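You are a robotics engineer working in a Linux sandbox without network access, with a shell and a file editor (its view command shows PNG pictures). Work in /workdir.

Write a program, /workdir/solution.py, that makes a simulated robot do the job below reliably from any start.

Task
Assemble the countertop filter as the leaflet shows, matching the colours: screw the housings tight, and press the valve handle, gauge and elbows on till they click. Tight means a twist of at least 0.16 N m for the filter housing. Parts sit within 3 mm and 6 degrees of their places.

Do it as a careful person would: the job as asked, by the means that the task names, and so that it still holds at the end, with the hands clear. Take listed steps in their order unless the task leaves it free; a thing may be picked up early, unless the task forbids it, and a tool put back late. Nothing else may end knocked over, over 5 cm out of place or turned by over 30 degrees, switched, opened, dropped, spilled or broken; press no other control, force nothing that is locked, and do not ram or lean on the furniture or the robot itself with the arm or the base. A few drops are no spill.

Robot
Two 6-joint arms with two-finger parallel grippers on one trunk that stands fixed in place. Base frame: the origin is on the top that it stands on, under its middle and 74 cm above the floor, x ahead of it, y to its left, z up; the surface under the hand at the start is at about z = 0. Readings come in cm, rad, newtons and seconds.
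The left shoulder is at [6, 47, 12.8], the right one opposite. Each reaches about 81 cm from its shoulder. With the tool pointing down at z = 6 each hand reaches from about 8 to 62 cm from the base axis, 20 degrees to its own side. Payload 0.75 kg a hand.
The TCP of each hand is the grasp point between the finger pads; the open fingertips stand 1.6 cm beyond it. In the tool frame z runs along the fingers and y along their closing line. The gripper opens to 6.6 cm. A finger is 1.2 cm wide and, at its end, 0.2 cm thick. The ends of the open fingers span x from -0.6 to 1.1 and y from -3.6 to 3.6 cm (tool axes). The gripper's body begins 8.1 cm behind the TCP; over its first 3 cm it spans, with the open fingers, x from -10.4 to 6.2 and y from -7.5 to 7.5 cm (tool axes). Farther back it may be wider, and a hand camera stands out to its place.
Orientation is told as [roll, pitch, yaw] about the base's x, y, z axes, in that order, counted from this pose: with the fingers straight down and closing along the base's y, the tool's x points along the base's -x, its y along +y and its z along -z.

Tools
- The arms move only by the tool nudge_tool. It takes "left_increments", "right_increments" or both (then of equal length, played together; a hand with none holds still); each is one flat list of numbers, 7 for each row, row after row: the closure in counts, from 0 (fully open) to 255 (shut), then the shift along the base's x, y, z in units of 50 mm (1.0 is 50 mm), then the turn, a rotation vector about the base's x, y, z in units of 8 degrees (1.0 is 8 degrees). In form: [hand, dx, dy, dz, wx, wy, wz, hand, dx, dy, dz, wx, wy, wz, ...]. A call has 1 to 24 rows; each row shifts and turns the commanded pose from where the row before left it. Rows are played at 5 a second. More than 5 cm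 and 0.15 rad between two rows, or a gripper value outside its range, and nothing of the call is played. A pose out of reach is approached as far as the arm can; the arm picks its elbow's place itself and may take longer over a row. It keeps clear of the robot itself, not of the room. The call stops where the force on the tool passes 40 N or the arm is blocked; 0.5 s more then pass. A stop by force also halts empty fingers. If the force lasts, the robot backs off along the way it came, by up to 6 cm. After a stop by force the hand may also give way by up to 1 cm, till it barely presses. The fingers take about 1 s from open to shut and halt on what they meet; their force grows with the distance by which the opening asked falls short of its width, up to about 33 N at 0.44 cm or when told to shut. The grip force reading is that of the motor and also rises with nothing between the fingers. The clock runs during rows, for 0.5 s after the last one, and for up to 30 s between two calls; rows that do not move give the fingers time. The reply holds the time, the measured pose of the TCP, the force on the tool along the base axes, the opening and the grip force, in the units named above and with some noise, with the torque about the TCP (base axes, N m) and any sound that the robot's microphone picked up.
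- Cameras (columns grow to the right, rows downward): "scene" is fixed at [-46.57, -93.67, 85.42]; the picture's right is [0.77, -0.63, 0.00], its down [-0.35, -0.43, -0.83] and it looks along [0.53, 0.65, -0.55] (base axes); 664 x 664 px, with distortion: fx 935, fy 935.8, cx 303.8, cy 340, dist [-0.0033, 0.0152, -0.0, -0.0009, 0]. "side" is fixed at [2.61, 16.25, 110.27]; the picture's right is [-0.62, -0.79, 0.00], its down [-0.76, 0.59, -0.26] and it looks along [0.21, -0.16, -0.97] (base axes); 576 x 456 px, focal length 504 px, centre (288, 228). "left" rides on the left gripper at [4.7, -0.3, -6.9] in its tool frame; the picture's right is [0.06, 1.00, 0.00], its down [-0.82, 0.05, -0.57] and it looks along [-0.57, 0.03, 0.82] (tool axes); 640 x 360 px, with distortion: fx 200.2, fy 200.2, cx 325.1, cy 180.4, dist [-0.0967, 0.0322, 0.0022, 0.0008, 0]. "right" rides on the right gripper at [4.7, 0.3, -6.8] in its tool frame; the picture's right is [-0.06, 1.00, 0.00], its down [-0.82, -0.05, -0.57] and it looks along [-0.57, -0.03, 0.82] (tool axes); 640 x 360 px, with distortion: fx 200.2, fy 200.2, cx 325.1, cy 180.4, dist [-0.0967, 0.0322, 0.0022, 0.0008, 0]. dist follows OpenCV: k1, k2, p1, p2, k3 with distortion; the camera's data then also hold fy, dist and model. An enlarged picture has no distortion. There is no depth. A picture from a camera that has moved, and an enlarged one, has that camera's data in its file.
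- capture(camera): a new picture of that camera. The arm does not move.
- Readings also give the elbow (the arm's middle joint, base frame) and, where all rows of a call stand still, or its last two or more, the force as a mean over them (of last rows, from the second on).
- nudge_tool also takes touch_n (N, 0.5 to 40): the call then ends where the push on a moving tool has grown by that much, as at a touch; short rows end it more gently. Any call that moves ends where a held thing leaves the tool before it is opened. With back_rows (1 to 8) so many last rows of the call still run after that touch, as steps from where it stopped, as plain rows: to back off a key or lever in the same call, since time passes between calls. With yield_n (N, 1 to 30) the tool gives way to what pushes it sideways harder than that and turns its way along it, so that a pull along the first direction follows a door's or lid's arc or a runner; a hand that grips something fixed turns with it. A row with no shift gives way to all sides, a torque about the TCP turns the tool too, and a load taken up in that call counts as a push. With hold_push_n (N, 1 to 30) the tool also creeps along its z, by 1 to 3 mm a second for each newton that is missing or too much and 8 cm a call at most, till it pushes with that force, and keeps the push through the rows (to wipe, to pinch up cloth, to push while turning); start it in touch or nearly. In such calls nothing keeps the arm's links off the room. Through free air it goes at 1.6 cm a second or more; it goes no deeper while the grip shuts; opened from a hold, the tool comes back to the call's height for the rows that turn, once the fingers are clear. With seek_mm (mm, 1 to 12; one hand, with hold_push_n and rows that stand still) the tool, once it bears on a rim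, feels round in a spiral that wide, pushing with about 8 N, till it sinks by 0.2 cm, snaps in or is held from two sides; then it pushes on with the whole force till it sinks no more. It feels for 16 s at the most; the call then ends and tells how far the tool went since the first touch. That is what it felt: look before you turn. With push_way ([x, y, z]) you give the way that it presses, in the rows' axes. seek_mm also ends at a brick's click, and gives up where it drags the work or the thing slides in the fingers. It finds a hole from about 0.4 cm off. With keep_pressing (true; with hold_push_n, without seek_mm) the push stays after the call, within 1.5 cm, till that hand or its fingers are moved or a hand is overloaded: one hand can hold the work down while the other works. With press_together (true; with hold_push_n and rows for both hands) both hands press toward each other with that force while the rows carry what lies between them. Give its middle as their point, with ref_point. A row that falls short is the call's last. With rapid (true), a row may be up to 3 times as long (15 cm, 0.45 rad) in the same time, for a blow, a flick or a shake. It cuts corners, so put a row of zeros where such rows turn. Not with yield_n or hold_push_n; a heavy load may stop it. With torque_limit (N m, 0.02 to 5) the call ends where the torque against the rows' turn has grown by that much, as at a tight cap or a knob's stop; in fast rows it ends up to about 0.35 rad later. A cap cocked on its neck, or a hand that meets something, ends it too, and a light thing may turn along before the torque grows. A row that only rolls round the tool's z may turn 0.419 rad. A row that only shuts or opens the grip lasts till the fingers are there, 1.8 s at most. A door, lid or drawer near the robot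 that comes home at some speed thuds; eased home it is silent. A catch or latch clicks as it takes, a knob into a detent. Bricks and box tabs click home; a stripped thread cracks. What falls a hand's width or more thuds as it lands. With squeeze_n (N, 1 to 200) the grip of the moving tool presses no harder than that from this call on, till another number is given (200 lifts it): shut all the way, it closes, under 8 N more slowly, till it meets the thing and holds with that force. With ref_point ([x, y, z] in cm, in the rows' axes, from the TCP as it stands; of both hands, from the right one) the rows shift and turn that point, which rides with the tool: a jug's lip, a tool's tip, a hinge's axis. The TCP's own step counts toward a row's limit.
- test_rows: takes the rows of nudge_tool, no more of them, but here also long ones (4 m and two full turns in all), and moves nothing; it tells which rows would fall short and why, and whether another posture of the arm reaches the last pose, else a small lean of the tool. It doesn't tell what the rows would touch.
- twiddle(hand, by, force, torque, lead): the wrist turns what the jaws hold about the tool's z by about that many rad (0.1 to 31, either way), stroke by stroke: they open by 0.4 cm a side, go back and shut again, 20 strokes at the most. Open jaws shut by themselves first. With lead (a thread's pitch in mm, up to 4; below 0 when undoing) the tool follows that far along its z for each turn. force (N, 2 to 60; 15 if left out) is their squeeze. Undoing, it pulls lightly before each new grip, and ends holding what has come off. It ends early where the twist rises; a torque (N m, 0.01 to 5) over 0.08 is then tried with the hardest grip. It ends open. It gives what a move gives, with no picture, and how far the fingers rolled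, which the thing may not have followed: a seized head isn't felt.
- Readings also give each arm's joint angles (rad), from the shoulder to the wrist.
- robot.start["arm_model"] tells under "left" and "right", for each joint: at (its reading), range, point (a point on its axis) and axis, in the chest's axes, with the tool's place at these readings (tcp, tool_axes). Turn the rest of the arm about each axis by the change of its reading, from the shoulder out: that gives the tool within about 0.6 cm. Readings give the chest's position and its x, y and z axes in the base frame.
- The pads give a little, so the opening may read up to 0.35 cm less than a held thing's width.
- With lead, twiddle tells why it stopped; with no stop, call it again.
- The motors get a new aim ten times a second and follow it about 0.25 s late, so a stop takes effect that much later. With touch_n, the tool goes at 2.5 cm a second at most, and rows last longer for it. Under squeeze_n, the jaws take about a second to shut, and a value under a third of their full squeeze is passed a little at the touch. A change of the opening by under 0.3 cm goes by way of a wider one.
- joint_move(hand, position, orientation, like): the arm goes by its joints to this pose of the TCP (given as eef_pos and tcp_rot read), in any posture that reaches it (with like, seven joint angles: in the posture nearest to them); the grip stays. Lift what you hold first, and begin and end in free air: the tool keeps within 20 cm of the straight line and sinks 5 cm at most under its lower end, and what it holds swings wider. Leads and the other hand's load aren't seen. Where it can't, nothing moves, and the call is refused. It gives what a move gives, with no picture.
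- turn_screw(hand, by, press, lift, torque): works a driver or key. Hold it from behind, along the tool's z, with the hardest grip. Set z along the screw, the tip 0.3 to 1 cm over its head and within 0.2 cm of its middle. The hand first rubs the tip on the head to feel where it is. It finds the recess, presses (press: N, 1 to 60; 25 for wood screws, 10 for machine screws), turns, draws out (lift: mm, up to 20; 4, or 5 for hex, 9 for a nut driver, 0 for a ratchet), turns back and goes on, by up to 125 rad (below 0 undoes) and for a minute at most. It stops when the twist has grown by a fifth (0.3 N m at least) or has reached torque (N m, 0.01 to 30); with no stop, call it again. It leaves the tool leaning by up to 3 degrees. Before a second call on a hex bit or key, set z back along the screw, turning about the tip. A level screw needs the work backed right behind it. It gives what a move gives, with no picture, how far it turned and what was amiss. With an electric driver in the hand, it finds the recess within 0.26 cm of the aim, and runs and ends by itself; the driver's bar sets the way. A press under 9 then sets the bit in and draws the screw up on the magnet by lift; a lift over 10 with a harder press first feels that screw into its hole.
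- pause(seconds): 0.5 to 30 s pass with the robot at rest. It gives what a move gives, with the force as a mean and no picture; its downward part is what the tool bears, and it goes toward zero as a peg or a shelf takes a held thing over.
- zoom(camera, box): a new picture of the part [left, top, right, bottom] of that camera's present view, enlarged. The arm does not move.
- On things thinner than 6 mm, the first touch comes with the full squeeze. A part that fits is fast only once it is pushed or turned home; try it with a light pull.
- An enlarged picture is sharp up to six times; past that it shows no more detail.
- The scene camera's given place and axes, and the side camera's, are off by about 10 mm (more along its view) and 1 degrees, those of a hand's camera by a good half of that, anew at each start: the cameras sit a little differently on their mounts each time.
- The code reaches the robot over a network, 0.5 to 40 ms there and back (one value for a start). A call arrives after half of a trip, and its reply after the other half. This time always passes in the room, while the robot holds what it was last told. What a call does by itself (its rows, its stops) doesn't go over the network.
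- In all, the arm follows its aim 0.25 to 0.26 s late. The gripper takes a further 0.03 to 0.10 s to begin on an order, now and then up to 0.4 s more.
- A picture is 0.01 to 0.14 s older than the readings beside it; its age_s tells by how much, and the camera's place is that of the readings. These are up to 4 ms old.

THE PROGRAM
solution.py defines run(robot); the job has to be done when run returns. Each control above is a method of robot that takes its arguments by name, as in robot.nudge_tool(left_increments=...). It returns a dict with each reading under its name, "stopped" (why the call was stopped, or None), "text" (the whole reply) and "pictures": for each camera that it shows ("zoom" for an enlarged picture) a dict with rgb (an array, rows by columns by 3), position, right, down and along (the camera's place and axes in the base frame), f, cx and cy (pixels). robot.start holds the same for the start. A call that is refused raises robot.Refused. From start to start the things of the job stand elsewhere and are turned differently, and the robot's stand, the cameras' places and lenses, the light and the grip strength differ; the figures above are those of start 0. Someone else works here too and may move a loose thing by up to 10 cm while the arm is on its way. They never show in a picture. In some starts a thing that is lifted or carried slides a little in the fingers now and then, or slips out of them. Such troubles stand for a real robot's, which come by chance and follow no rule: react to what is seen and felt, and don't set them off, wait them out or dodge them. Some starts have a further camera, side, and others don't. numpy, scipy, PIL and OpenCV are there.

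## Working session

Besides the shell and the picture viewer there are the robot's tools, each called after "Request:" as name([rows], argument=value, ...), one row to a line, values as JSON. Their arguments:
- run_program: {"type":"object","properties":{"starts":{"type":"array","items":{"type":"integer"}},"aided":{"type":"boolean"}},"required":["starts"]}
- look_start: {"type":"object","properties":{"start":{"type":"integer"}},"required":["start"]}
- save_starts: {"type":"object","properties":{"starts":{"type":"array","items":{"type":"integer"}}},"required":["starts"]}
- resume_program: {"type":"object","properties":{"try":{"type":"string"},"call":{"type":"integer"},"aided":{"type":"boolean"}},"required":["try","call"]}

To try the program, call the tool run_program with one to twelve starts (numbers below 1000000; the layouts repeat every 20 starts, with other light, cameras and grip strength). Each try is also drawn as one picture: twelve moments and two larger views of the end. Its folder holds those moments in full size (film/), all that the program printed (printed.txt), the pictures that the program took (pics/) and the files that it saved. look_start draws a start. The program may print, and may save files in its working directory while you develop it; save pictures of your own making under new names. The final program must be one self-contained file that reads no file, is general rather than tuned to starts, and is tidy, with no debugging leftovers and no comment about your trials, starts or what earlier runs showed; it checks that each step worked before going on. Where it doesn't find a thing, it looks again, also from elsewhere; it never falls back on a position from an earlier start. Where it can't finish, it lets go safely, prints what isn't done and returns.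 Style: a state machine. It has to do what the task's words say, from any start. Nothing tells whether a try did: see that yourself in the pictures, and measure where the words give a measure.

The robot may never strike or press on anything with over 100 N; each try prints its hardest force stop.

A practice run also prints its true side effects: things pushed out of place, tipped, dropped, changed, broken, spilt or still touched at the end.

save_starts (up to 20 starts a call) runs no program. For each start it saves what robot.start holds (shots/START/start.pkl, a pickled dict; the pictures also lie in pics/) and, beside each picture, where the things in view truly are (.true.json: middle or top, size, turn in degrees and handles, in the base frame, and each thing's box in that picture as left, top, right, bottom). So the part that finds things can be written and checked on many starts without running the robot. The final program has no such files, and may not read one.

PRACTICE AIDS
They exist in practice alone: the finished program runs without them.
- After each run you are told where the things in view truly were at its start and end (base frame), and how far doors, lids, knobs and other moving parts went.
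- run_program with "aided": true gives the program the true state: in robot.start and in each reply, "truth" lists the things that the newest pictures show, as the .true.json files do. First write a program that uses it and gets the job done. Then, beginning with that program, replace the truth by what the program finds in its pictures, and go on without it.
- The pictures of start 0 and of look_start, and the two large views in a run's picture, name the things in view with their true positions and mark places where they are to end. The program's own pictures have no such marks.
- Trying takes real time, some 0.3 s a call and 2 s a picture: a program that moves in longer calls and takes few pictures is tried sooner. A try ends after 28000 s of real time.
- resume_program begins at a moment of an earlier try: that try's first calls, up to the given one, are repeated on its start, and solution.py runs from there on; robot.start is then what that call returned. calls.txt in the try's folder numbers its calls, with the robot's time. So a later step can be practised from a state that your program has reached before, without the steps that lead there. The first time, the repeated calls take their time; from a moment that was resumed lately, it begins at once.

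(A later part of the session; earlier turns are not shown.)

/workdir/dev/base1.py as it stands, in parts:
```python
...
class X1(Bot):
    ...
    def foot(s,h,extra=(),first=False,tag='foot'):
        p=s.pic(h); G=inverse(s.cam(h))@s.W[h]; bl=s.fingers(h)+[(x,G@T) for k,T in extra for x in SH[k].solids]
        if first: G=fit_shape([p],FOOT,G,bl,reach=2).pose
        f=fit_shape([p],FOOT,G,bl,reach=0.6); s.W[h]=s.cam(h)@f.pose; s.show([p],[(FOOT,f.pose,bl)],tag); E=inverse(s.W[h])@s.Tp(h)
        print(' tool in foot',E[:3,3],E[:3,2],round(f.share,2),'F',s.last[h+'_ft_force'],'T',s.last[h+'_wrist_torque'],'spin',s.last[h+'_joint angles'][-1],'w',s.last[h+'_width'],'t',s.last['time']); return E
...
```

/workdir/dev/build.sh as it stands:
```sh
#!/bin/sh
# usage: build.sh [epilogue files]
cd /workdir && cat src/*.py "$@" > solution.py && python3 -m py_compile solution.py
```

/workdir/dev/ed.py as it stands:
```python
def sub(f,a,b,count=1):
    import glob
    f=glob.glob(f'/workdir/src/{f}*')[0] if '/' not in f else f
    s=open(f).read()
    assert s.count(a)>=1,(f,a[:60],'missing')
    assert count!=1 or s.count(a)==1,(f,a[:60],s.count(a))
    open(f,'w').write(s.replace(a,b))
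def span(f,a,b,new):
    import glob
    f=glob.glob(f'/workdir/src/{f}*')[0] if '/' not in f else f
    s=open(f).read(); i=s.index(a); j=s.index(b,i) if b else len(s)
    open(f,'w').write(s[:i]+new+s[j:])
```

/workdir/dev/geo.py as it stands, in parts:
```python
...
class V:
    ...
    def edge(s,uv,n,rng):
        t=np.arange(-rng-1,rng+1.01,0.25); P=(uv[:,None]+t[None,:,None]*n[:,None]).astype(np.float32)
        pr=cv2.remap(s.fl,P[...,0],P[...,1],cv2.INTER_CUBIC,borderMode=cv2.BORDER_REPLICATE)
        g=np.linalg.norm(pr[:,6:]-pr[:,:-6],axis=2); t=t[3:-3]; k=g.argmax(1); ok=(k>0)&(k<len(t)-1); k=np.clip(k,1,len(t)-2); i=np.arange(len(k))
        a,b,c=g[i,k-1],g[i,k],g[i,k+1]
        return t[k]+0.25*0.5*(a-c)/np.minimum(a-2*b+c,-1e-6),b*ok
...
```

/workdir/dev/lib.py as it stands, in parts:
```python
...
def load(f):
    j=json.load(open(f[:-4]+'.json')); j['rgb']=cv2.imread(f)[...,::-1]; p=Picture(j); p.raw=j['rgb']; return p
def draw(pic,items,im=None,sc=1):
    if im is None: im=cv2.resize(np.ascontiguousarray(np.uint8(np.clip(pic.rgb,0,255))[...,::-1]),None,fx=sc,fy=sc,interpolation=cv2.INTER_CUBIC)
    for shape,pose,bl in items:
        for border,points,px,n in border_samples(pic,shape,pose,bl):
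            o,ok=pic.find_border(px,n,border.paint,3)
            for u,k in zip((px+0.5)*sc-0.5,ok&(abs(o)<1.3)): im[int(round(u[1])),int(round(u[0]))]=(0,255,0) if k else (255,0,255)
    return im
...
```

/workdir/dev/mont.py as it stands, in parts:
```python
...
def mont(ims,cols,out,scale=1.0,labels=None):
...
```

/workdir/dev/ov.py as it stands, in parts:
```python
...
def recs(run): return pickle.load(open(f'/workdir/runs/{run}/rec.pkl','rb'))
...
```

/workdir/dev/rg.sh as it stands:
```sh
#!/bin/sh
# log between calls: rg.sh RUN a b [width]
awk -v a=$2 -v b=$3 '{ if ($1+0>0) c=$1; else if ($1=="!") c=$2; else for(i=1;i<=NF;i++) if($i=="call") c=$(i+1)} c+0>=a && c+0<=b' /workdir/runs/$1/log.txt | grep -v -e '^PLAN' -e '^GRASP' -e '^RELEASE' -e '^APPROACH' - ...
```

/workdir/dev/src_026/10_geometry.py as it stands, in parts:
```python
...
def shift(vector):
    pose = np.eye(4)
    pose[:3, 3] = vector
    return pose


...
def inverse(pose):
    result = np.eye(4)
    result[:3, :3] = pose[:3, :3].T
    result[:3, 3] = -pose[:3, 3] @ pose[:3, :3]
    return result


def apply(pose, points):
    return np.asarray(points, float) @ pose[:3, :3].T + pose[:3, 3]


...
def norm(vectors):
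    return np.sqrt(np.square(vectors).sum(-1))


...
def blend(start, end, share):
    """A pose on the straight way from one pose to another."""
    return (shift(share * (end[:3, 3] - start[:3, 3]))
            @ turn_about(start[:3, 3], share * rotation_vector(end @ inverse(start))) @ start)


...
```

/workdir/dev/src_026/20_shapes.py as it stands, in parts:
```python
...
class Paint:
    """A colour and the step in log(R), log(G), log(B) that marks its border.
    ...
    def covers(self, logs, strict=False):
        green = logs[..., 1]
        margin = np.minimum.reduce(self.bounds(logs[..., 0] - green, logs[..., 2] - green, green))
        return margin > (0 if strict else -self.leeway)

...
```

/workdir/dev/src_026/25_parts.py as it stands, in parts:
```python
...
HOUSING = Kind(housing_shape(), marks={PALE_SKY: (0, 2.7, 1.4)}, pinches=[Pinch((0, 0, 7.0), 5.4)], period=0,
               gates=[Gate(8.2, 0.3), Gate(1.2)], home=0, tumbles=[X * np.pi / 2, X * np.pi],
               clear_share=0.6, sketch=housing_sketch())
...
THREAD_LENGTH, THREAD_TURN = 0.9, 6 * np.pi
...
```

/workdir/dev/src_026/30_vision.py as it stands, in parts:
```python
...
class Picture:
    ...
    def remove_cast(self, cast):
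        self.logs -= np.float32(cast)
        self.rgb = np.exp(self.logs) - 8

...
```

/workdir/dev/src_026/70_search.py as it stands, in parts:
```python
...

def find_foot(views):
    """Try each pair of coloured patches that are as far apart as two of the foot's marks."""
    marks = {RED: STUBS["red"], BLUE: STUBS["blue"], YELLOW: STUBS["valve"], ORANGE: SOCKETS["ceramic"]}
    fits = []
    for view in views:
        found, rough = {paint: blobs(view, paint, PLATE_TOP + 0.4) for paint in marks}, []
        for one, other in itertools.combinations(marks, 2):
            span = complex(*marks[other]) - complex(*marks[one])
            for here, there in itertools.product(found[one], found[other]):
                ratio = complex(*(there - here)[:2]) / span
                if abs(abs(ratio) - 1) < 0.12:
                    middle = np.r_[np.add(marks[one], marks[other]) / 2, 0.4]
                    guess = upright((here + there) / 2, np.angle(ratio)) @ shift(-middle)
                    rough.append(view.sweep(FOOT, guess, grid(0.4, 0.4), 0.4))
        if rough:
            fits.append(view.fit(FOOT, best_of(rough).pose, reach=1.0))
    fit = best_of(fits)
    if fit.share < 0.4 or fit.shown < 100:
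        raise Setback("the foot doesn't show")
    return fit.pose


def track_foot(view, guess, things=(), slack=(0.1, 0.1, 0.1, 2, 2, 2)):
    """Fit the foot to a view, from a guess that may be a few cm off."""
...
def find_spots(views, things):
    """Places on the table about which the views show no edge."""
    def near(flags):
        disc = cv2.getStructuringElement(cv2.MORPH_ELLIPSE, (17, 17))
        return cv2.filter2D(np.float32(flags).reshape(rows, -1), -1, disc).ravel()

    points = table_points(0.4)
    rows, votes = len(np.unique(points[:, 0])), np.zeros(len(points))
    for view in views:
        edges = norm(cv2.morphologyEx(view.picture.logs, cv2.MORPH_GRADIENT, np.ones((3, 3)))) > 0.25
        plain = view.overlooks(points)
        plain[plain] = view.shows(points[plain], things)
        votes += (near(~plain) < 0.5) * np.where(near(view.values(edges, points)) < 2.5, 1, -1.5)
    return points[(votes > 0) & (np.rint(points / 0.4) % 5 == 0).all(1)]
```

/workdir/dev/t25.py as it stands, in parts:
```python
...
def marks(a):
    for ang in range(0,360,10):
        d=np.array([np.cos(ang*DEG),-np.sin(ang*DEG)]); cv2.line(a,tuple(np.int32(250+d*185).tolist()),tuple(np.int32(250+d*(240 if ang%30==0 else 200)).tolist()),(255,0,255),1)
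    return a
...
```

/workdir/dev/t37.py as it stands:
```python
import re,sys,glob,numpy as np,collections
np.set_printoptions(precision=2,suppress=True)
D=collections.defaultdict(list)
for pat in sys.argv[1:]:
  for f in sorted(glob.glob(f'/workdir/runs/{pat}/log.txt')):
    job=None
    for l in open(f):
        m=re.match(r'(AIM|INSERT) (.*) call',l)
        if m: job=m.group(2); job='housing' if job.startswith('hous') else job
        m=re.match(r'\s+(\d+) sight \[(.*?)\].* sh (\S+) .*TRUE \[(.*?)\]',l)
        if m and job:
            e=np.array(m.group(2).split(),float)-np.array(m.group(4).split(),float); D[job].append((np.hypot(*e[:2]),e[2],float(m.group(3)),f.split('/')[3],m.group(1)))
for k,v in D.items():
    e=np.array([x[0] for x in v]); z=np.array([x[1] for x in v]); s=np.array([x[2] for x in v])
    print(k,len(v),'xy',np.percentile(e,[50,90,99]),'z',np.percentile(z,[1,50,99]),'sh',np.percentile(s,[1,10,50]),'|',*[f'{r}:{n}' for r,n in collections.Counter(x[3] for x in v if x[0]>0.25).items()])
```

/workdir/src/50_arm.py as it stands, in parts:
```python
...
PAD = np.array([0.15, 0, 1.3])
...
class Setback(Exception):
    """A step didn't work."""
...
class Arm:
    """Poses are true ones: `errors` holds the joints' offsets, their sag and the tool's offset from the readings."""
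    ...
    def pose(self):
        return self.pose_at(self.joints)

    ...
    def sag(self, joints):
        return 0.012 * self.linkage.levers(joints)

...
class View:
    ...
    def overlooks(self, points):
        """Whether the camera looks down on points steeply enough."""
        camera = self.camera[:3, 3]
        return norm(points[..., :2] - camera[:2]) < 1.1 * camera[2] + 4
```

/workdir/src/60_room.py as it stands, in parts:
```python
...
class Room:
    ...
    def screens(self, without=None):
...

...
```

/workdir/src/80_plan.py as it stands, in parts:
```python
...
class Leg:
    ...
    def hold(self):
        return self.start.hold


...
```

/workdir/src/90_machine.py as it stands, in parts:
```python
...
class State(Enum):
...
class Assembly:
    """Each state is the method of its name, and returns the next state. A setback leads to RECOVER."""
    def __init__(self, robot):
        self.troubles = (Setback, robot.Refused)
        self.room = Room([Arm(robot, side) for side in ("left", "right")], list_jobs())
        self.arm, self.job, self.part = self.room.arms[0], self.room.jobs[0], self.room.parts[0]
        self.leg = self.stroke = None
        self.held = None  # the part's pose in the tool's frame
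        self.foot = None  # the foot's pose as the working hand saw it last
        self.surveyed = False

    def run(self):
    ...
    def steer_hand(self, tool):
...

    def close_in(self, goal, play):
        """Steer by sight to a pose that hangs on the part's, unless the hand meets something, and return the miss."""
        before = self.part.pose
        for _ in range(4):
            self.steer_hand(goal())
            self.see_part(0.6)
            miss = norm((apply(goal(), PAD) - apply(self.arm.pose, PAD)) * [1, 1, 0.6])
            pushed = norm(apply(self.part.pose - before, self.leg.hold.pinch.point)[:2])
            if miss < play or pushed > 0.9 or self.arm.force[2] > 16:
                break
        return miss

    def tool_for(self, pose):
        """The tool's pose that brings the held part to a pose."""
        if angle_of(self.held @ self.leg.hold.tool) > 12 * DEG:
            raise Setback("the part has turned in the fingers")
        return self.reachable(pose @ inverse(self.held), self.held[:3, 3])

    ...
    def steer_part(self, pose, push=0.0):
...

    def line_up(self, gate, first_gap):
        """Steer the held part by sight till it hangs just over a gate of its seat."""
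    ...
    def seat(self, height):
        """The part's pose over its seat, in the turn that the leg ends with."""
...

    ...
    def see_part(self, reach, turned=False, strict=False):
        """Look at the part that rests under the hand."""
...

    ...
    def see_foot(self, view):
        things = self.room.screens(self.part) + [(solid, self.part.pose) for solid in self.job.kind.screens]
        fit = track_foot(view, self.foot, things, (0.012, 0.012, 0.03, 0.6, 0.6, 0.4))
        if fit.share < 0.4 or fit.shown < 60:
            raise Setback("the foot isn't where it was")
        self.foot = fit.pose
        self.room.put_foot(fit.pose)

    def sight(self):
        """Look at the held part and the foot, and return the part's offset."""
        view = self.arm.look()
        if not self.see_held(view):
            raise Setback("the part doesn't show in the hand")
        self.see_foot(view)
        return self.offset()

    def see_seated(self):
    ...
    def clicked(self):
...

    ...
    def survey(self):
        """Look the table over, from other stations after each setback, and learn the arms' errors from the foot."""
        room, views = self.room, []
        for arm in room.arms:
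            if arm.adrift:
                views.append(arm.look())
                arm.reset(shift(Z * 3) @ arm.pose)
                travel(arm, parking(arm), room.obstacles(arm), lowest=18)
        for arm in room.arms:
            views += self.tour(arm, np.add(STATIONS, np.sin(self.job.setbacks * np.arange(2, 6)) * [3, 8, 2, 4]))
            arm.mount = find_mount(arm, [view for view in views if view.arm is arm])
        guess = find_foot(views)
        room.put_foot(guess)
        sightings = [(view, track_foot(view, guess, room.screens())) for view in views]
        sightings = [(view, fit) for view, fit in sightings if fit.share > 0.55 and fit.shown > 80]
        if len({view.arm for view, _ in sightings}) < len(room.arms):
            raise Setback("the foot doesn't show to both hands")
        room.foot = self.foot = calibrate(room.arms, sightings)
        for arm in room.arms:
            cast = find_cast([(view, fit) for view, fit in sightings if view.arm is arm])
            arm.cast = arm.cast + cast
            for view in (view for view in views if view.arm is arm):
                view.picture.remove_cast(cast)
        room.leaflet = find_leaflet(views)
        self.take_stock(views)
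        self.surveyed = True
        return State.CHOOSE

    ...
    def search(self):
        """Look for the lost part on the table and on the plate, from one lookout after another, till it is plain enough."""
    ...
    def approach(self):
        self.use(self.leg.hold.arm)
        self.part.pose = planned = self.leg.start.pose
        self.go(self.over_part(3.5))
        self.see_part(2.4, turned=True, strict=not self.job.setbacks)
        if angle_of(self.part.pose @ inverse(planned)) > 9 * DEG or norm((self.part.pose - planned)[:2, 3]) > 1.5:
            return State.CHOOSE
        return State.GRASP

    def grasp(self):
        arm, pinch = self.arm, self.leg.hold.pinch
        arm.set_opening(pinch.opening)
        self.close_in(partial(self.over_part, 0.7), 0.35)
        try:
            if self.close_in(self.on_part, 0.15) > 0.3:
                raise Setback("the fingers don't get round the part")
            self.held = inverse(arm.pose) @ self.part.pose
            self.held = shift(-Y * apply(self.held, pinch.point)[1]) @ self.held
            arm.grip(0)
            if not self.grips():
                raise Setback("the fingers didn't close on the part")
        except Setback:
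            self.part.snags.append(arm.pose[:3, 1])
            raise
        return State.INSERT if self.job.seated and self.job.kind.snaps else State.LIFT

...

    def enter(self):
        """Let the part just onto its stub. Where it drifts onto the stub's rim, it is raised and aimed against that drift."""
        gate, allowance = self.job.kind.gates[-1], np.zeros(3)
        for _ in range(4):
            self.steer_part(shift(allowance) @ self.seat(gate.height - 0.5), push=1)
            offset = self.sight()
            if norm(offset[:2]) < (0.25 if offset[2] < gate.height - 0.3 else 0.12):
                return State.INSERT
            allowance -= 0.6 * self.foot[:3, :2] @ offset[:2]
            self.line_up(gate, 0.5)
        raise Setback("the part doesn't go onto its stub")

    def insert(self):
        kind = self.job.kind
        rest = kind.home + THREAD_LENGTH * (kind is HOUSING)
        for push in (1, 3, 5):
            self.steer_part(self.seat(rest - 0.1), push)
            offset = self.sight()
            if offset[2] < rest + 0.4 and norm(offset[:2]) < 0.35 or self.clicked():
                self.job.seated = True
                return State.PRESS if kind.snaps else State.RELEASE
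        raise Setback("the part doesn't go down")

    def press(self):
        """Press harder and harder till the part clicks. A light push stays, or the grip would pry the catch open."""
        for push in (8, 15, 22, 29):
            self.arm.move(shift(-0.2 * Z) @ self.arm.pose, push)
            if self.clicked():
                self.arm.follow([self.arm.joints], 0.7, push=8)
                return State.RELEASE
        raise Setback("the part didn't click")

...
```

```bash
cd /workdir/dev; cat > t45.py <<'E'
import re,glob,sys,numpy as np
np.set_printoptions(precision=2,suppress=True,linewidth=200)
G={'valve':1.5,'gauge':1.7,'red':1.8,'blue':1.8}; out={k:[] for k in G}
for f in sorted(glob.glob(f'/workdir/runs/{sys.argv[1]}*/log.txt')):
    L=[l for l in open(f) if not l.startswith('   !')]
    for i,l in enumerate(L):
        if l.startswith('ENTER') and ' sight ' in L[i+1]:
            k=l.split()[1]; m=re.search(r'sight \[(.*?)\].*Fz (\S+) TRUE \[(.*?)\]',L[i+1]); s=np.array(m[1].split(),float); t=np.array(m[3].split(),float)
            n=1
            while ' sight ' in L[i+1+n]: n+=1
            out[k].append([s[2]-G[k],np.hypot(*s[:2]),float(m[2]),t[2]-G[k],np.hypot(*t[:2]),n])
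for k,v in out.items():
    v=np.array(v); ok=v[:,3]<-0.25; print(k,len(v),'in: min',v[ok].min(0),'max',v[ok].max(0)); print(v[~ok])
E
python3 t45.py 035
```

```text
valve 27 in: min [-0.82  0.01  0.   -0.9   0.    1.  ] max [-0.48  0.18  3.   -0.5   0.14  1.  ]
[[ 0.11  0.1  11.   -0.1   0.19  1.  ]
 [ 0.08  0.13  9.   -0.1   0.24  9.  ]
 [ 0.09  0.18 11.   -0.1   0.33  7.  ]
 [ 0.09  0.08 12.   -0.1   0.18  1.  ]
 [ 0.18  0.13 11.   -0.1   0.4   7.  ]]
gauge 24 in: min [-0.83  0.01  0.   -0.9   0.    1.  ] max [-0.46  0.11  2.   -0.4   0.14  1.  ]
[]
red 37 in: min [-0.75  0.01  0.   -0.8   0.03  1.  ] max [-0.24  0.19  4.   -0.3   0.2   9.  ]
[[-0.62  0.03  2.   -0.1   0.55  1.  ]
 [-0.37  0.09  5.   -0.2   0.09  1.  ]]
blue 36 in: min [-0.71  0.    1.   -0.6   0.02  1.  ] max [-0.45  0.23  3.   -0.4   0.21  1.  ]
[[-0.27  0.01  4.   -0.2   0.18  1.  ]
 [-0.24  0.17  9.   -0.2   0.14  6.  ]
 [-0.54  0.11  4.   -0.2   0.13  1.  ]
 [-0.49  0.07  4.   -0.2   0.12  1.  ]
 [-0.34  0.1   3.   -0.2   0.09  1.  ]
 [-0.05  0.11  1.    0.    0.13  1.  ]
 [-0.25  0.06  2.   -0.2   0.03  1.  ]
 [ 0.25  0.12  1.    0.3   0.15  6.  ]
 [-0.41  0.05  5.   -0.2   0.12  1.  ]
 [-0.41  0.08  4.   -0.2   0.06  1.  ]]
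```

```bash
cd /workdir/dev; python3 ov.py 035_start29 323 329 624 639; cp ../v/a.png ../v/a1.png; ./rg.sh 035_start29 332 346 130; ./rg.sh 035_start29 640 660 130;  python3 t37.py '035*' '026*'
```

```text
SEARCH valve handle call 332
 identify [46.67 -36.73 1.05] -> [46.64 -36.68 1.07] tilt 2 sh 0.97 3s
 plan right w 1.2 lean 0 eff 7.8=0.4+0.0 from [46.6 -36.7 0.3] to [22. 2. 0.]
 337 part [46.77 -36.77 0.3] tilt[-0.4 -0.7] yaw -26.9 sh 0.94 miss [-0.16 -0.05 4.55] Fz 1
 339 part [46.78 -36.75 0.33] tilt[0.7 1.2] yaw -27.3 sh 0.95 miss [0.15 0.01 1.86] Fz 2
 341 part [46.65 -36.69 0.5] tilt[-0. 0.3] yaw -26.9 sh 0.88 miss [0.16 -0.16 0.12] Fz 0
 343 part [46.74 -36.75 0.37] tilt[0.6 -0.3] yaw -26.6 sh 0.96 miss [-0.08 -0.06 0.41] Fz -2
 346 held w 1.2 dev [-0.25 0.01 0.51][-3.8 1.2 -0.7] sh 0.77
SET_DOWN valve handle call 346
 641 part [32.97 18.9 1.26] tilt[-5.4 -57.] yaw -95.3 sh 0.96 miss [-0.45 -0.1 0.66] Fz 5
 644 held w 2.56 dev [-0.45 -0. 0.66][0.6 -0.1 0.1] sh 0.77
SET_DOWN blue elbow call 644
SEARCH blue elbow call 650
 identify [38.32 17.93 1.76] -> [38.23 18.04 1.64] tilt 0 sh 0.87 8s
 plan left w 1.7 lean 17 eff 3.5=0.8+2.7 from [38.8 17.7 0.1] to SEAT[20.3 -12. 3.5]
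 655 part [39.35 17.37 -0.15] tilt[0.2 0.1] yaw -120.1 sh 0.82 miss [1.03 -0.15 5.51] Fz -0
 657 part [39.32 17.4 -0.03] tilt[0.6 0.8] yaw -119.6 sh 0.83 miss [0.86 -0.06 2.39] Fz 1
 659 part [39.1 17.59 0.34] tilt[0.3 0.4] yaw -120.9 sh 0.90 miss [0.2 0.12 -0.24] Fz 3
sediment cartridge 118 xy [0.08 0.14 0.19] z [-0.01  0.1   0.2 ] sh [0.76 0.83 0.89] |
carbon cartridge 132 xy [0.07 0.13 0.16] z [0.   0.08 0.17] sh [0.58 0.64 0.88] |
ceramic cartridge 114 xy [0.07 0.14 0.21] z [0.05 0.12 0.24] sh [0.76 0.81 0.86] |
housing 536 xy [0.08 0.17 0.29] z [-0.16 -0.04  0.4 ] sh [0.39 0.52 0.64] | 035_start23:1 035_start34:2 035_start48:2 035_start50:1 035_start59:1 026_start35:1
valve handle 261 xy [0.07 0.16 0.29] z [-0.06  0.06  0.31] sh [0.48 0.78 0.93] | 035_start52:10
gauge 218 xy [0.06 0.1  0.13] z [-0.16  0.    0.11] sh [0.8  0.87 0.9 ] |
red elbow 324 xy [0.09 0.16 0.56] z [-0.56 -0.06  0.11] sh [0.56 0.74 0.88] | 035_start21:7 035_start25:2
blue elbow 314 xy [0.08 0.18 0.26] z [-0.32 -0.07  0.25] sh [0.68 0.73 0.83] | 035_start29:3 035_start48:2 026_start38:4
```

View /workdir/v/a.png

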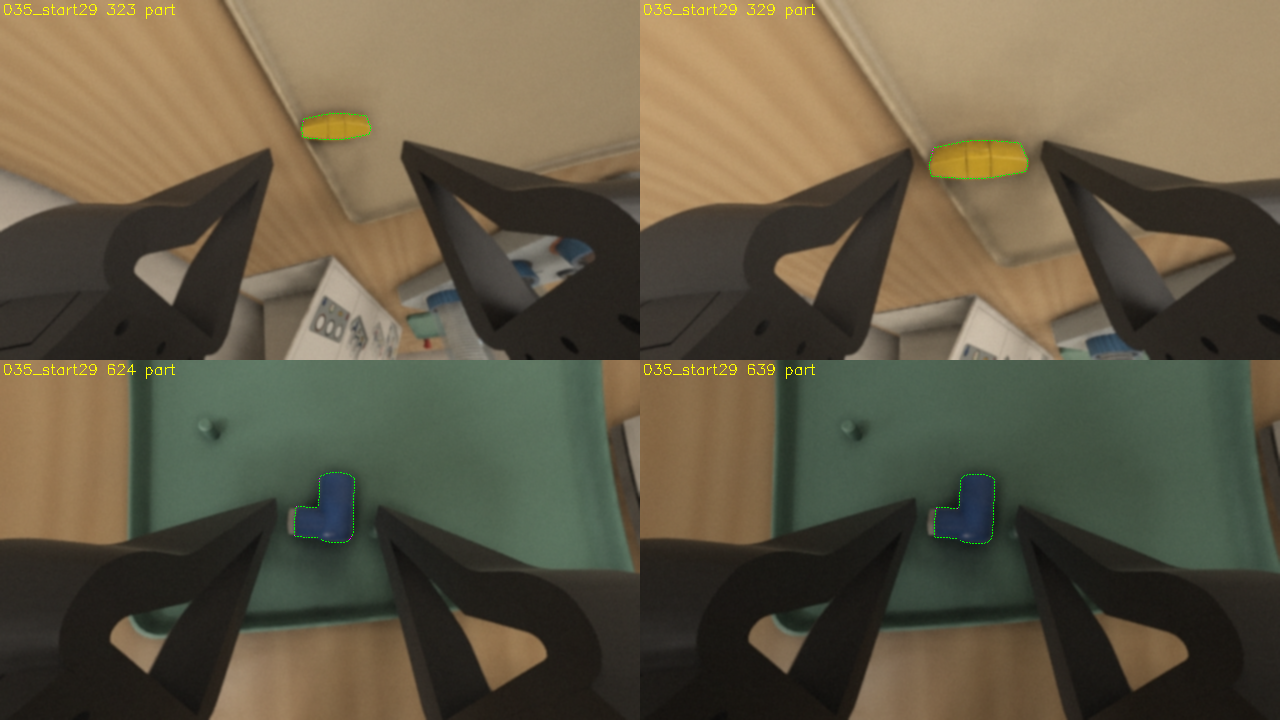

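```bash
cd /workdir/dev; ./rg.sh 035_start48 327 362 120; ./rg.sh 035_start50 741 760 120; ./rg.sh 035_start23 622 634 120; sed -n 1,62p ../src/20_shapes.py
```

```text
 327 seated [0.02 -0.05 -0.14] tilt[-0.3 0.7] yaw 0.7 sh 0.77 foot 0.73/227 pad [0. 0.24 12.48] TRUE [-0.02 0.01 0.] yaw
 plan right w 4.4 lean -10 eff 5.2=1.8+3.4 from [22.6 -42.9 0.2] to SEAT[43.2 -11.1 3.5]
 329 part [22.76 -42.67 0.23] tilt[1. 0.6] yaw -65.4 sh 0.97 miss [-1.05 0.29 4.61] Fz 2
 331 part [22.76 -42.66 0.27] tilt[0.9 0.6] yaw -65.1 sh 0.96 miss [-0.23 0.06 1.9] Fz 2
 333 part [22.75 -42.66 0.25] tilt[1.1 0.4] yaw -65.1 sh 0.92 miss [0.05 0.02 0.55] Fz 32
valve handle, grasp: the fingers don't get round the part
SEARCH valve handle call 335
 identify [22.55 -42.77 0.97] -> [22.64 -42.69 1.14] tilt 2 sh 0.94 3s
 plan right w 1.2 lean -24 eff 13.0=4.1+1.5 from [22.7 -42.7 0.3] to [40. -46. 0.]
 340 part [22.75 -42.71 0.47] tilt[-0. -0.] yaw -64.5 sh 0.95 miss [-1.82 -0.23 4.27] Fz 1
 342 part [22.8 -42.7 0.6] tilt[0.1 -0.1] yaw -64.7 sh 0.88 miss [-0.72 -0.09 1.64] Fz 2
 344 part [22.79 -42.71 0.47] tilt[0.1 -0.2] yaw -64.8 sh 0.90 miss [-0.26 0.04 0.58] Fz 2
 347 held w 1.18 dev [-0.26 0. 0.58][-0.1 0.9 -0.1] sh 0.80
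SET_DOWN valve handle call 347
SEARCH valve handle call 353
 identify [39.98 -46.09 1.05] -> [40.03 -46.03 1.03] tilt 2 sh 0.95 3s
 plan right w 4.4 lean 5 eff 4.1=1.7+2.3 from [40. -46. 0.2] to SEAT[43.2 -11.1 3.5]
 358 part [40. -46.02 0.23] tilt[2.2 -1.2] yaw -90.2 sh 0.00 miss [0.27 -0.12 4.68] Fz -1
valve handle, approach: the part isn't where it was
SEARCH valve handle call 360
 identify [39.85 -37.68 1.05] -> [39.89 -37.65 1.1] tilt 3 sh 0.97 7s
 741 seated [-0.01 0.03 -0.08] tilt[-0. 0.1] yaw -0.0 sh 0.80 foot 0.80/154 pad [0.36 -0.3 6.66] TRUE [-0.05 0.07 0.5] y
 plan right w 1.7 lean 10 eff 1.9=0.3+1.6 from [30.9 -18.5 3.5] to SEAT[30.9 -18.5 3.5]
 743 part [31.14 -18.5 3.14] tilt[0. 0.1] yaw -93.7 sh 0.91 miss [0.72 0.03 5.84] Fz -2
 745 part [31.12 -18.49 3.29] tilt[0. 0.2] yaw -95.8 sh 0.88 miss [0.53 -0.09 2.54] Fz 1
 747 part [31.56 -18.63 2.99] tilt[-0. 0.3] yaw -96.1 sh 0.85 miss [-0.31 -0.11 0.47] Fz 3
 749 part [30.99 -18.45 3.48] tilt[0.1 0.3] yaw -95.1 sh 0.90 miss [0.57 0.26 -0.62] Fz 0
 751 part [31.51 -18.61 3.06] tilt[-0.1 0.5] yaw -96.2 sh 0.87 miss [-0.5 -0.03 0.25] Fz -3
 753 part [31. -18.48 3.48] tilt[0.1 0.3] yaw -95.6 sh 0.91 miss [0.55 0.09 -0.39] Fz -0
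blue elbow, grasp: the fingers don't get round the part
SEARCH blue elbow call 755
 identify [29.71 -17.44 3.84] -> [30.12 -18.32 4.59] tilt 1 sh 0.95 4s
 plan right w 2.75 lean 24 eff 8.6=4.1+4.5 from [30.8 -18.4 3.] to SEAT[30.9 -18.5 3.5]
 760 part [30.72 -18.01 3.44] tilt[0. -0.] yaw -95.0 sh 0.94 miss [1.57 0.13 4.47] Fz 2
 623 part [30.76 5.54 3.23] tilt[0. -0.2] yaw -71.4 sh 0.84 miss [0.85 0.25 5.4] Fz 1
 625 part [30.67 5.49 3.46] tilt[0.2 -0.2] yaw -64.3 sh 0.87 miss [0.56 0.05 2.39] Fz 2
 627 part [30.59 5.46 3.51] tilt[0.3 -0.1] yaw -78.7 sh 0.89 miss [0. 0.03 -0.07] Fz 2
 ! 629 None pop 
 630 held w 1.58 dev [-0.05 -0.04 -0.08][1.3 0.3 13.7] sh 0.93
red elbow, aim: the part has turned in the fingers
REROUTE red elbow call 630
 plan left w 1.7 lean 10 eff 1.9=0.0+1.9 from [30.6 5.4 7.7] to SEAT[30.5 5.7 3.5]
 634 sight [-0.2 -0.09 4.47] tilt[-0.1 0.2] yaw -0.7 sh 0.91 foot 0.87/240 Fz 2 TRUE [-0.17 -0.2 4.5] yaw 0.0

# ---------------------------------------------------------------------------
# What the things look like
# ---------------------------------------------------------------------------

@dataclass(frozen=True)
class Paint:
    """A colour and the step in log(R), log(G), log(B) that marks its border.

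    `bounds` takes log(R/G), log(B/G) and log(G), and gives values that are all above zero for this colour.
    """
    bounds: object
    lead: tuple = None
    step: float = 0.15
    leeway: float = 0.12

    def covers(self, logs, strict=False):
        green = logs[..., 1]
        margin = np.minimum.reduce(self.bounds(logs[..., 0] - green, logs[..., 2] - green, green))
        return margin > (0 if strict else -self.leeway)

    def contrast(self, inside, outside):
        change = inside - outside
        return (norm(change) if self.lead is None else change @ np.float32(self.lead)) / self.step


RED = Paint(lambda r, b, g: [r - 0.42, r + b - 0.27], (1, -1.5, 0.5), 0.2)
BLUE = Paint(lambda r, b, g: [b - 0.16, b - r - 0.3], (-0.5, -0.5, 1), 0.2)
PALE_SKY = Paint(lambda r, b, g: [b, b - r - 0.05], (-0.6, 0, 1), 0.06, 0.08)
ORANGE = Paint(lambda r, b, g: [r - 0.42, -b - 0.3, 0.27 - abs(r + b)], (1, -1, 0), 0.12)
YELLOW = Paint(lambda r, b, g: [-b - r - 0.42, r], (-0.5, 1.5, -1), 0.2)
BRASS = replace(YELLOW, step=0.12, leeway=0.15)
GREENER = Paint(lambda r, b, g: [-r - b - 0.16], (-1, 1, 0), 0.06, 0)
SCALE = Paint(lambda r, b, g: [np.hypot(r - 0.06, b + 0.1) - 0.3], (0, 0, -1), 0.2)
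BLACK = Paint(lambda r, b, g: [(4.25 - g) / 6, 0.15 - abs(r - 0.05), 0.17 - abs(b + 0.05)], (0, -1, 0), 0.22, 0.06)
WHITE = Paint(lambda r, b, g: [(g - 4.4) / 8, 0.11 - abs(r - 0.07), 0.12 - abs(b + 0.08)], None, 0.17, 0.04)
CREAM = Paint(WHITE.bounds, (1, 0, 0), 0.08, 0.06)
GREY = Paint(lambda r, b, g: [(g - 4.0) / 8, 0.1 - abs(r), 0.11 - abs(b + 0.04)], (-1, 0, 1), 0.15, 0.05)
GLASS = Paint(lambda r, b, g: [g], None, 0.04)
DARKER = Paint(lambda r, b, g: [g], (0, -1, 0))
SHADE = Paint(lambda r, b, g: [g], None, 0.1)
METAL = Paint(lambda r, b, g: [0.25 - r], None, 0.2)


class Solid:
    """A convex body. Its outline depends on where it is seen from."""

    def __init__(self, points, paint=None, weight=1.0):
        self.points, self.paint, self.weight = np.asarray(points, float), paint, weight

    @cached_property
    def planes(self):
        """The faces, without those that are nearly parallel to a larger one."""
        hull = ConvexHull(self.points)
        corners = self.points[hull.simplices]
        areas = norm(np.cross(corners[:, 1] - corners[:, 0], corners[:, 2] - corners[:, 0]))
        kept = np.empty((0, 4))
        for plane in hull.equations[np.argsort(-areas)]:
            if (kept[:, :3] @ plane[:3] < 0.97).all():
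                kept = np.vstack([kept, plane])
        return kept
```

```bash
cd /workdir/dev; python3 - <<'E'
from ed import *
span('90','    def close_in(self','    def tool_for','''    def close_in(self, goal, play):
        """Steer by sight to a pose that hangs on the part's, unless the hand meets something, and return the miss."""
        first = self.part.pose
        for trust in (1, 0.55, 0.4, 0.4):
            self.steer_hand(goal())
            known = self.part.pose
            self.see_part(0.6)
            pushed = norm(apply(self.part.pose - first, self.leg.hold.pinch.point)[:2]) > 0.9
            self.part.pose = blend(known, self.part.pose, 1 if pushed else trust)
            miss = norm((apply(goal(), PAD) - apply(self.arm.pose, PAD)) * [1, 1, 0.6])
            if miss < play or pushed or self.arm.force[2] > 16:
                break
        return miss

''')
span('90','    def enter(self):','    def press(self):','''    def enter(self):
        """Let the part just onto its stub.

        Where it lands on the stub's rim, that shows how far off its seen distance is, and which way it drifts.
        """
        gate, allowance = self.job.kind.gates[-1], np.zeros(3)
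        for push in (1, 1.5, 2, 2.5):
            self.steer_part(shift(allowance) @ self.seat(gate.height - 0.5), push)
            offset = self.sight()
            if offset[2] < gate.height - 0.2 and norm(offset[:2]) < 0.3:
                return State.INSERT
            if self.arm.force[2] > 6:
                ray = (self.part.pose - self.arm.camera)[:3, 3]
                self.illusion += ray / ray[2] * np.clip(offset[2] - gate.height + 0.1, 0, 0.3)
            allowance -= 0.6 * self.foot[:3, :2] @ offset[:2]
            self.line_up(gate, 0.5)
        raise Setback("the part doesn't go onto its stub")

    def insert(self):
        kind = self.job.kind
        rest = kind.home + THREAD_LENGTH * (kind is HOUSING)
        for push in (1, 3, 5):
            self.steer_part(self.seat(rest - 0.1), push)
            offset = self.sight()
            if offset[2] < rest + 0.4 and norm(offset[:2]) < 0.35 or self.clicked():
                self.job.seated = True
                return State.PRESS if kind.snaps else State.RELEASE
        raise Setback("the part doesn't go down")

''')
sub('90','''        self.see_foot(view)
        return self.offset()''','''        self.see_foot(view)
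        self.foot = shift(self.illusion) @ self.foot
        return self.offset()''')
sub('90','''        self.surveyed = False
''','''        self.illusion = np.zeros(3)  # how far the held part seems to be from where it is
        self.surveyed = False
''')
sub('90','self.held = inverse(arm.pose) @ self.part.pose\n','self.held, self.illusion = inverse(arm.pose) @ self.part.pose, np.zeros(3)\n')
sub('90','fit.shown < 60','fit.shown < 40')
sub('90','turned=True, strict','turned=not self.job.seated, strict')
sub('90','guess = find_foot(views)','guess = find_foot(views, room.foot, room.screens())')
sub('70','''def find_foot(views):
    """Try each pair of coloured patches that are as far apart as two of the foot's marks."""''','''def find_foot(views, last, things):
    """Try where it was last seen, and each pair of coloured patches that are as far apart as two of its marks."""''')
sub('70','''SOCKETS["ceramic"]}
    fits = []''','''SOCKETS["ceramic"]}
    fits = [track_foot(view, last, things) for view in views if last is not None]''')
E
sed -n 1,40p ov.py; grep -n "def best_of" -A6 ../src/30*; grep -n "class Fit" -A22 ../src/30*
```

```text
from off import *
def recs(run): return pickle.load(open(f'/workdir/runs/{run}/rec.pkl','rb'))
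@lru_cache(None)
def index(run,side):
    F=sorted(glob.glob(f"/workdir/runs/{run}/pics/*_{side}.json")); return F,np.array([json.load(open(f))['position'] for f in F])
@lru_cache(None)
def arm_of(run,side):
    rb=Fake(0); rb.start=pickle.load(open(f'/workdir/runs/{run}/start.pkl','rb')); return Arm(rb,side)
def pic_of(run,r):
    F,P=index(run,r['side']); a=arm_of(run,r['side']); p=(a.linkage.pose(r['joints'])@inverse(a.given_mount))[:3,3]
    pic=load(F[norm(P-p).argmin()][:-5]+'.png'); pic.remove_cast(r.get('cast',np.zeros(3))); return pic
def overlay(run,r,sc=1):
    p=pic_of(run,r); c=inverse(r['camera']); k=NAMES[r['kind']]; bl=[(s,r['mount']) for s in finger_shape(r['width']).solids]+[(s,c@T) for kk,T in r['placed'] for s in NAMES[kk].screens]; items=[]
    if r['part'] is not None: items.append((k.shape,c@r['part'],bl)); bl=bl+[(s,c@r['part']) for s in k.screens]
    if r['what'] in('sight','check','foot'): items.append((FOOT,c@r['foot'],bl))
    im=draw(p,items,sc=sc); cv2.putText(im,f"{run} {r['n']} {r['what']}",(2,14),0,0.5,(0,255,255),1); return im
if __name__=='__main__':
    ims=[]; run=None; zoom=False
    for a in sys.argv[1:]:
        if 'start' in a: run=a; R=recs(run)
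        elif a=='z': zoom=True
        else:
            r=min(R,key=lambda r:abs(r['n']-int(a))); im=overlay(run,r,2 if zoom else 1); ims.append(np.ascontiguousarray(im[:480,330:970]) if zoom else im)
    mont(ims,min(len(ims),2 if len(ims)<5 else 3),'/workdir/v/a.png')
106:def best_of(fits):
107-    return max(fits, key=lambda fit: fit.merit + 20 * fit.share, default=Fit(np.eye(4)))
108-
109-
110-def sweep(picture, shape, pose, offsets, gap, blockers=()):
111-    """Find the best shift of a pose, comparing colours `gap` to either side of the borders."""
112-    shown, expected = np.zeros(len(offsets)), 0.0
90:class Fit:
91-    """A pose, with the amount of border that should show at it and the amount that does."""
92-    pose: np.ndarray
93-    shown: float = 0.0
94-    expected: float = 0.0
95-    covariance: np.ndarray = field(default_factory=lambda: np.eye(6))
96-
97-    @property
98-    def share(self):
99-        return self.shown / (self.expected + 4)
100-
101-    @property
102-    def merit(self):
103-        return self.shown - 0.45 * self.expected
104-
105-
106-def best_of(fits):
107-    return max(fits, key=lambda fit: fit.merit + 20 * fit.share, default=Fit(np.eye(4)))
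108-
109-
110-def sweep(picture, shape, pose, offsets, gap, blockers=()):
111-    """Find the best shift of a pose, comparing colours `gap` to either side of the borders."""
112-    shown, expected = np.zeros(len(offsets)), 0.0
```

```bash
cd /workdir/dev; python3 - <<'E'
from ed import *
sub('20','SCALE = Paint(','TEAL = Paint(lambda r, b, g: [-r - 0.08, 0.05 - b])\nSCALE = Paint(')
sub('70','''"""Places on the table about which the views show no edge."""''','''"""Places on the table about which the views show no edge, nor the teal tray with its pegs."""''')
sub('70','''        plain = view.overlooks(points)
''','''        edges |= TEAL.covers(view.picture.logs, strict=True)
        plain = view.overlooks(points)
''')
E
./build.sh; python3 - <<'E'
from ov import *
ims=[]
for n in (20,21,23,25,26,29,34,48,50,52,58,59):
    run=f'035_start{n}'; R=recs(run); r=[r for r in R if r['side']=='left'][0]
    F=sorted(glob.glob(f"/workdir/runs/{run}/pics/*_left.png")); p=load(F[4]); p.remove_cast(r['cast'])
    im=draw(p,[],sc=1); m=TEAL.covers(p.logs,strict=True); im[m]=(im[m]*0.5+(127,0,127)).astype(np.uint8); ims.append(cv2.resize(im,(320,180),interpolation=cv2.INTER_AREA))
mont(ims,4,'/workdir/v/a.png')
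E
```

```text
(no output)
```

View /workdir/v/a.png

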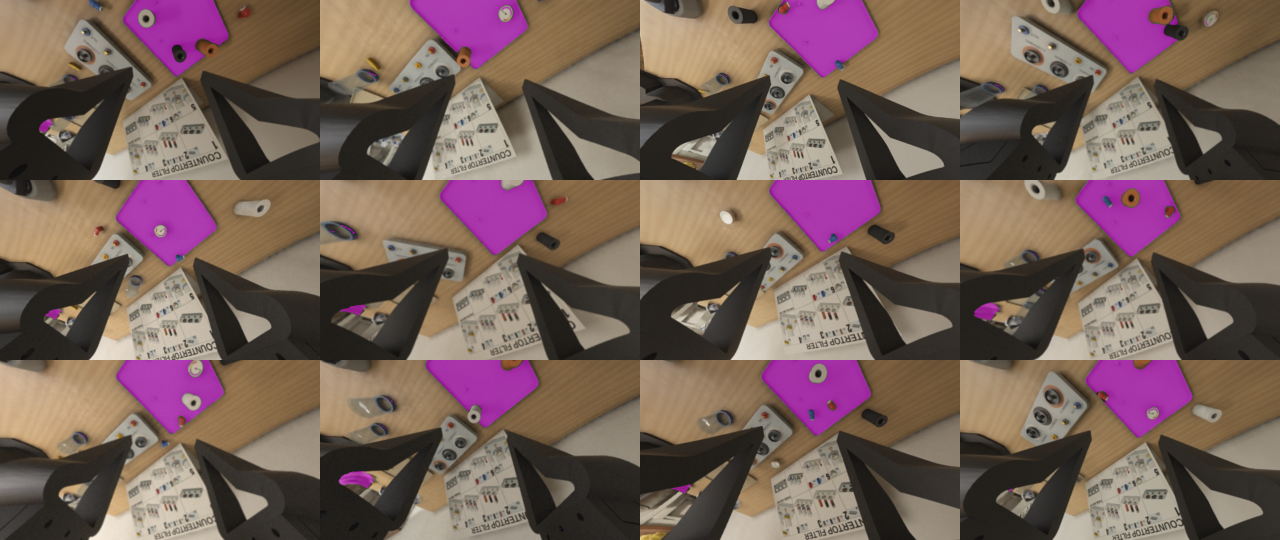

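```bash
cd /workdir/dev; cat e_drop.py; ./rg.sh 035_start52 99 150 110 | grep -v " part \[" ; ./rg.sh 035_start20 56 72 110| grep -v " part \["; ./rg.sh 035_start59 39 56 110| grep -v " part \["
```

```text
ORDER,DROPS=('valve','gauge','elbow'),2
_lj=list_jobs
def list_jobs():
    J=_lj()
    for j in J:
        if not any(k in j.name for k in ORDER): j.step+=10
    return J
_ch=Assembly.choose
def _choose(s):
    r=_ch(s)
    return State.FINISH if s.job.step>10 and s.surveyed else r
Assembly.choose=_choose
_lf=Assembly.lift; _dn={}
def _lift(s):
    a=s.arm
    if _dn.get(s.job,0)<DROPS and stands(s.part.pose):
        _dn[s.job]=_dn.get(s.job,0)+1; rng=np.random.default_rng(a.robot.n)
        lift(a,a.pose[2,3]+rng.uniform(3.5,5)); ob=s.room.obstacles(a,s.part)
        for _ in range(50):
            T=turn_about(apply(a.pose,PAD),a.pose[:3,:3]@[rng.uniform(-.5,.5),rng.choice([-1,1])*rng.uniform(.5,.9),0])@a.pose
            if a.reaches(T) and ob.clearance(apply(T,HAND.points))>1: a.move(T); break
        print('   DROP'); a.grip(6.6)
        raise Setback('dropped')
    return _lf(s)
Assembly.lift=_lift
 103 held w 0.99 dev [0.08 0. 0.08][1. 1.5 -0.7] sh 0.81
ceramic cartridge, lift: the part isn't between the fingers
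SEARCH ceramic cartridge call 105
 identify [33.72 29.58 4.77] -> [33.74 29.59 4.88] tilt 0 sh 0.96 5s
 plan left w 3.5 lean 0 eff 3.8=0.0+0.0 from [33.7 29.6 0.8] to [18. -0. 0.]
 117 held w 3.54 dev [-0.07 0. 0.05][0.5 0.6 -0.6] sh 0.89
SET_DOWN ceramic cartridge call 117
SEARCH ceramic cartridge call 123
 identify [17.78 0.31 4.3] -> [17.75 0.3 4.37] tilt 0 sh 0.93 14s
 plan right w 3.5 lean 0 eff 0.3=0.0+0.3 from [17.8 0.3 0.3] to SEAT[41.6 -17. 3.]
 136 held w 3.44 dev [-0.07 0.01 -0.09][0.3 0.1 -0.9] sh 0.91
 ! 137 stopped in row 10 (right hand): the held thing left the tool; the commanded pose is now the measured on
ceramic cartridge, aim: stopped in row 10 (right hand): the held thing left the tool; the commanded pose is no
SEARCH ceramic cartridge call 140
 identify [10.66 -0.41 1.91] -> [10.64 -0.44 1.82] tilt 90 sh 0.78 8s
 plan right w 3.5 lean 45 eff 10.6=5.5+5.1 from [6.6 -1. 1.8] to [22. -4. 0.]
 57 held w 3.5 dev [-0.1 -0.02 -0.16][-1. -0.3 -0.3] sh 0.96
 ! 58 stopped in row 9 (left hand): the held thing left the tool; the commanded pose is now the measured one N
carbon cartridge, aim: stopped in row 9 (left hand): the held thing left the tool; the commanded pose is now t
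SEARCH carbon cartridge call 61
 identify [40.99 15.87 4.65] -> [40.95 15.81 4.78] tilt 0 sh 0.77 11s
 plan left w 3.5 lean 10 eff 1.1=0.3+0.8 from [41. 15.8 0.7] to SEAT[29.4 -5.8 3.]
 40 held w 3.54 dev [-0.22 -0.02 -0.13][-0.5 0.3 -1.3] sh 0.89
 ! 41 stopped in row 12 (left hand): the held thing left the tool; the commanded pose is now the measured one 
ceramic cartridge, aim: stopped in row 12 (left hand): the held thing left the tool; the commanded pose is now
SEARCH ceramic cartridge call 44
 identify [27.08 16.36 2.] -> [0. 0. 4.1] tilt 0 sh 0.00 2s
 identify [27.15 16.41 4.53] -> [27. 16.4 4.92] tilt 0 sh 0.84 11s
 plan left w 3.5 lean 0 eff 0.2=0.1+0.2 from [27. 16.4 0.8] to SEAT[18.2 2.5 3.]
```

```bash
cd /workdir; cat > dev/e_drop2.py <<'E'

# ---- dev: open the fingers at a random moment of some carries ----
_carry=Assembly.carry; _play=Arm.play; _D=dict(n=0,rng=None,on=False,count=0)
def _carry2(s,pose):
    if _D['rng'] is None: _D['rng']=np.random.default_rng(int(abs(s.room.foot[0,3])*1e4)); _D['at']=set(_D['rng'].choice(4,1))|set(4+_D['rng'].choice(5,1))|set(9+_D['rng'].choice(6,1))
    _D['on']=_D['count'] in _D['at']; _D['count']+=1
    try: return _carry(s,pose)
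    finally: _D['on']=False
def _play2(a,aims,**k):
    if _D['on']:
        _D['on']=False; n=int(_D['rng'].uniform(.1,.95)*len(aims))+1; _play(a,aims[:n],**k); a.closure=0.0
        try: _play(a,aims[n:n+2] or [a.aim])
        finally: print('   DROP',a.pose[:3,3])
        a.aim,a.adrift=a.joints-a.sag(a.joints),True; raise Setback('dropped')
    return _play(a,aims,**k)
Assembly.carry=_carry2; Arm.play=_play2
E
dev/build.sh dev/e_log.py dev/e_drop2.py
```

```text
(no output)
```

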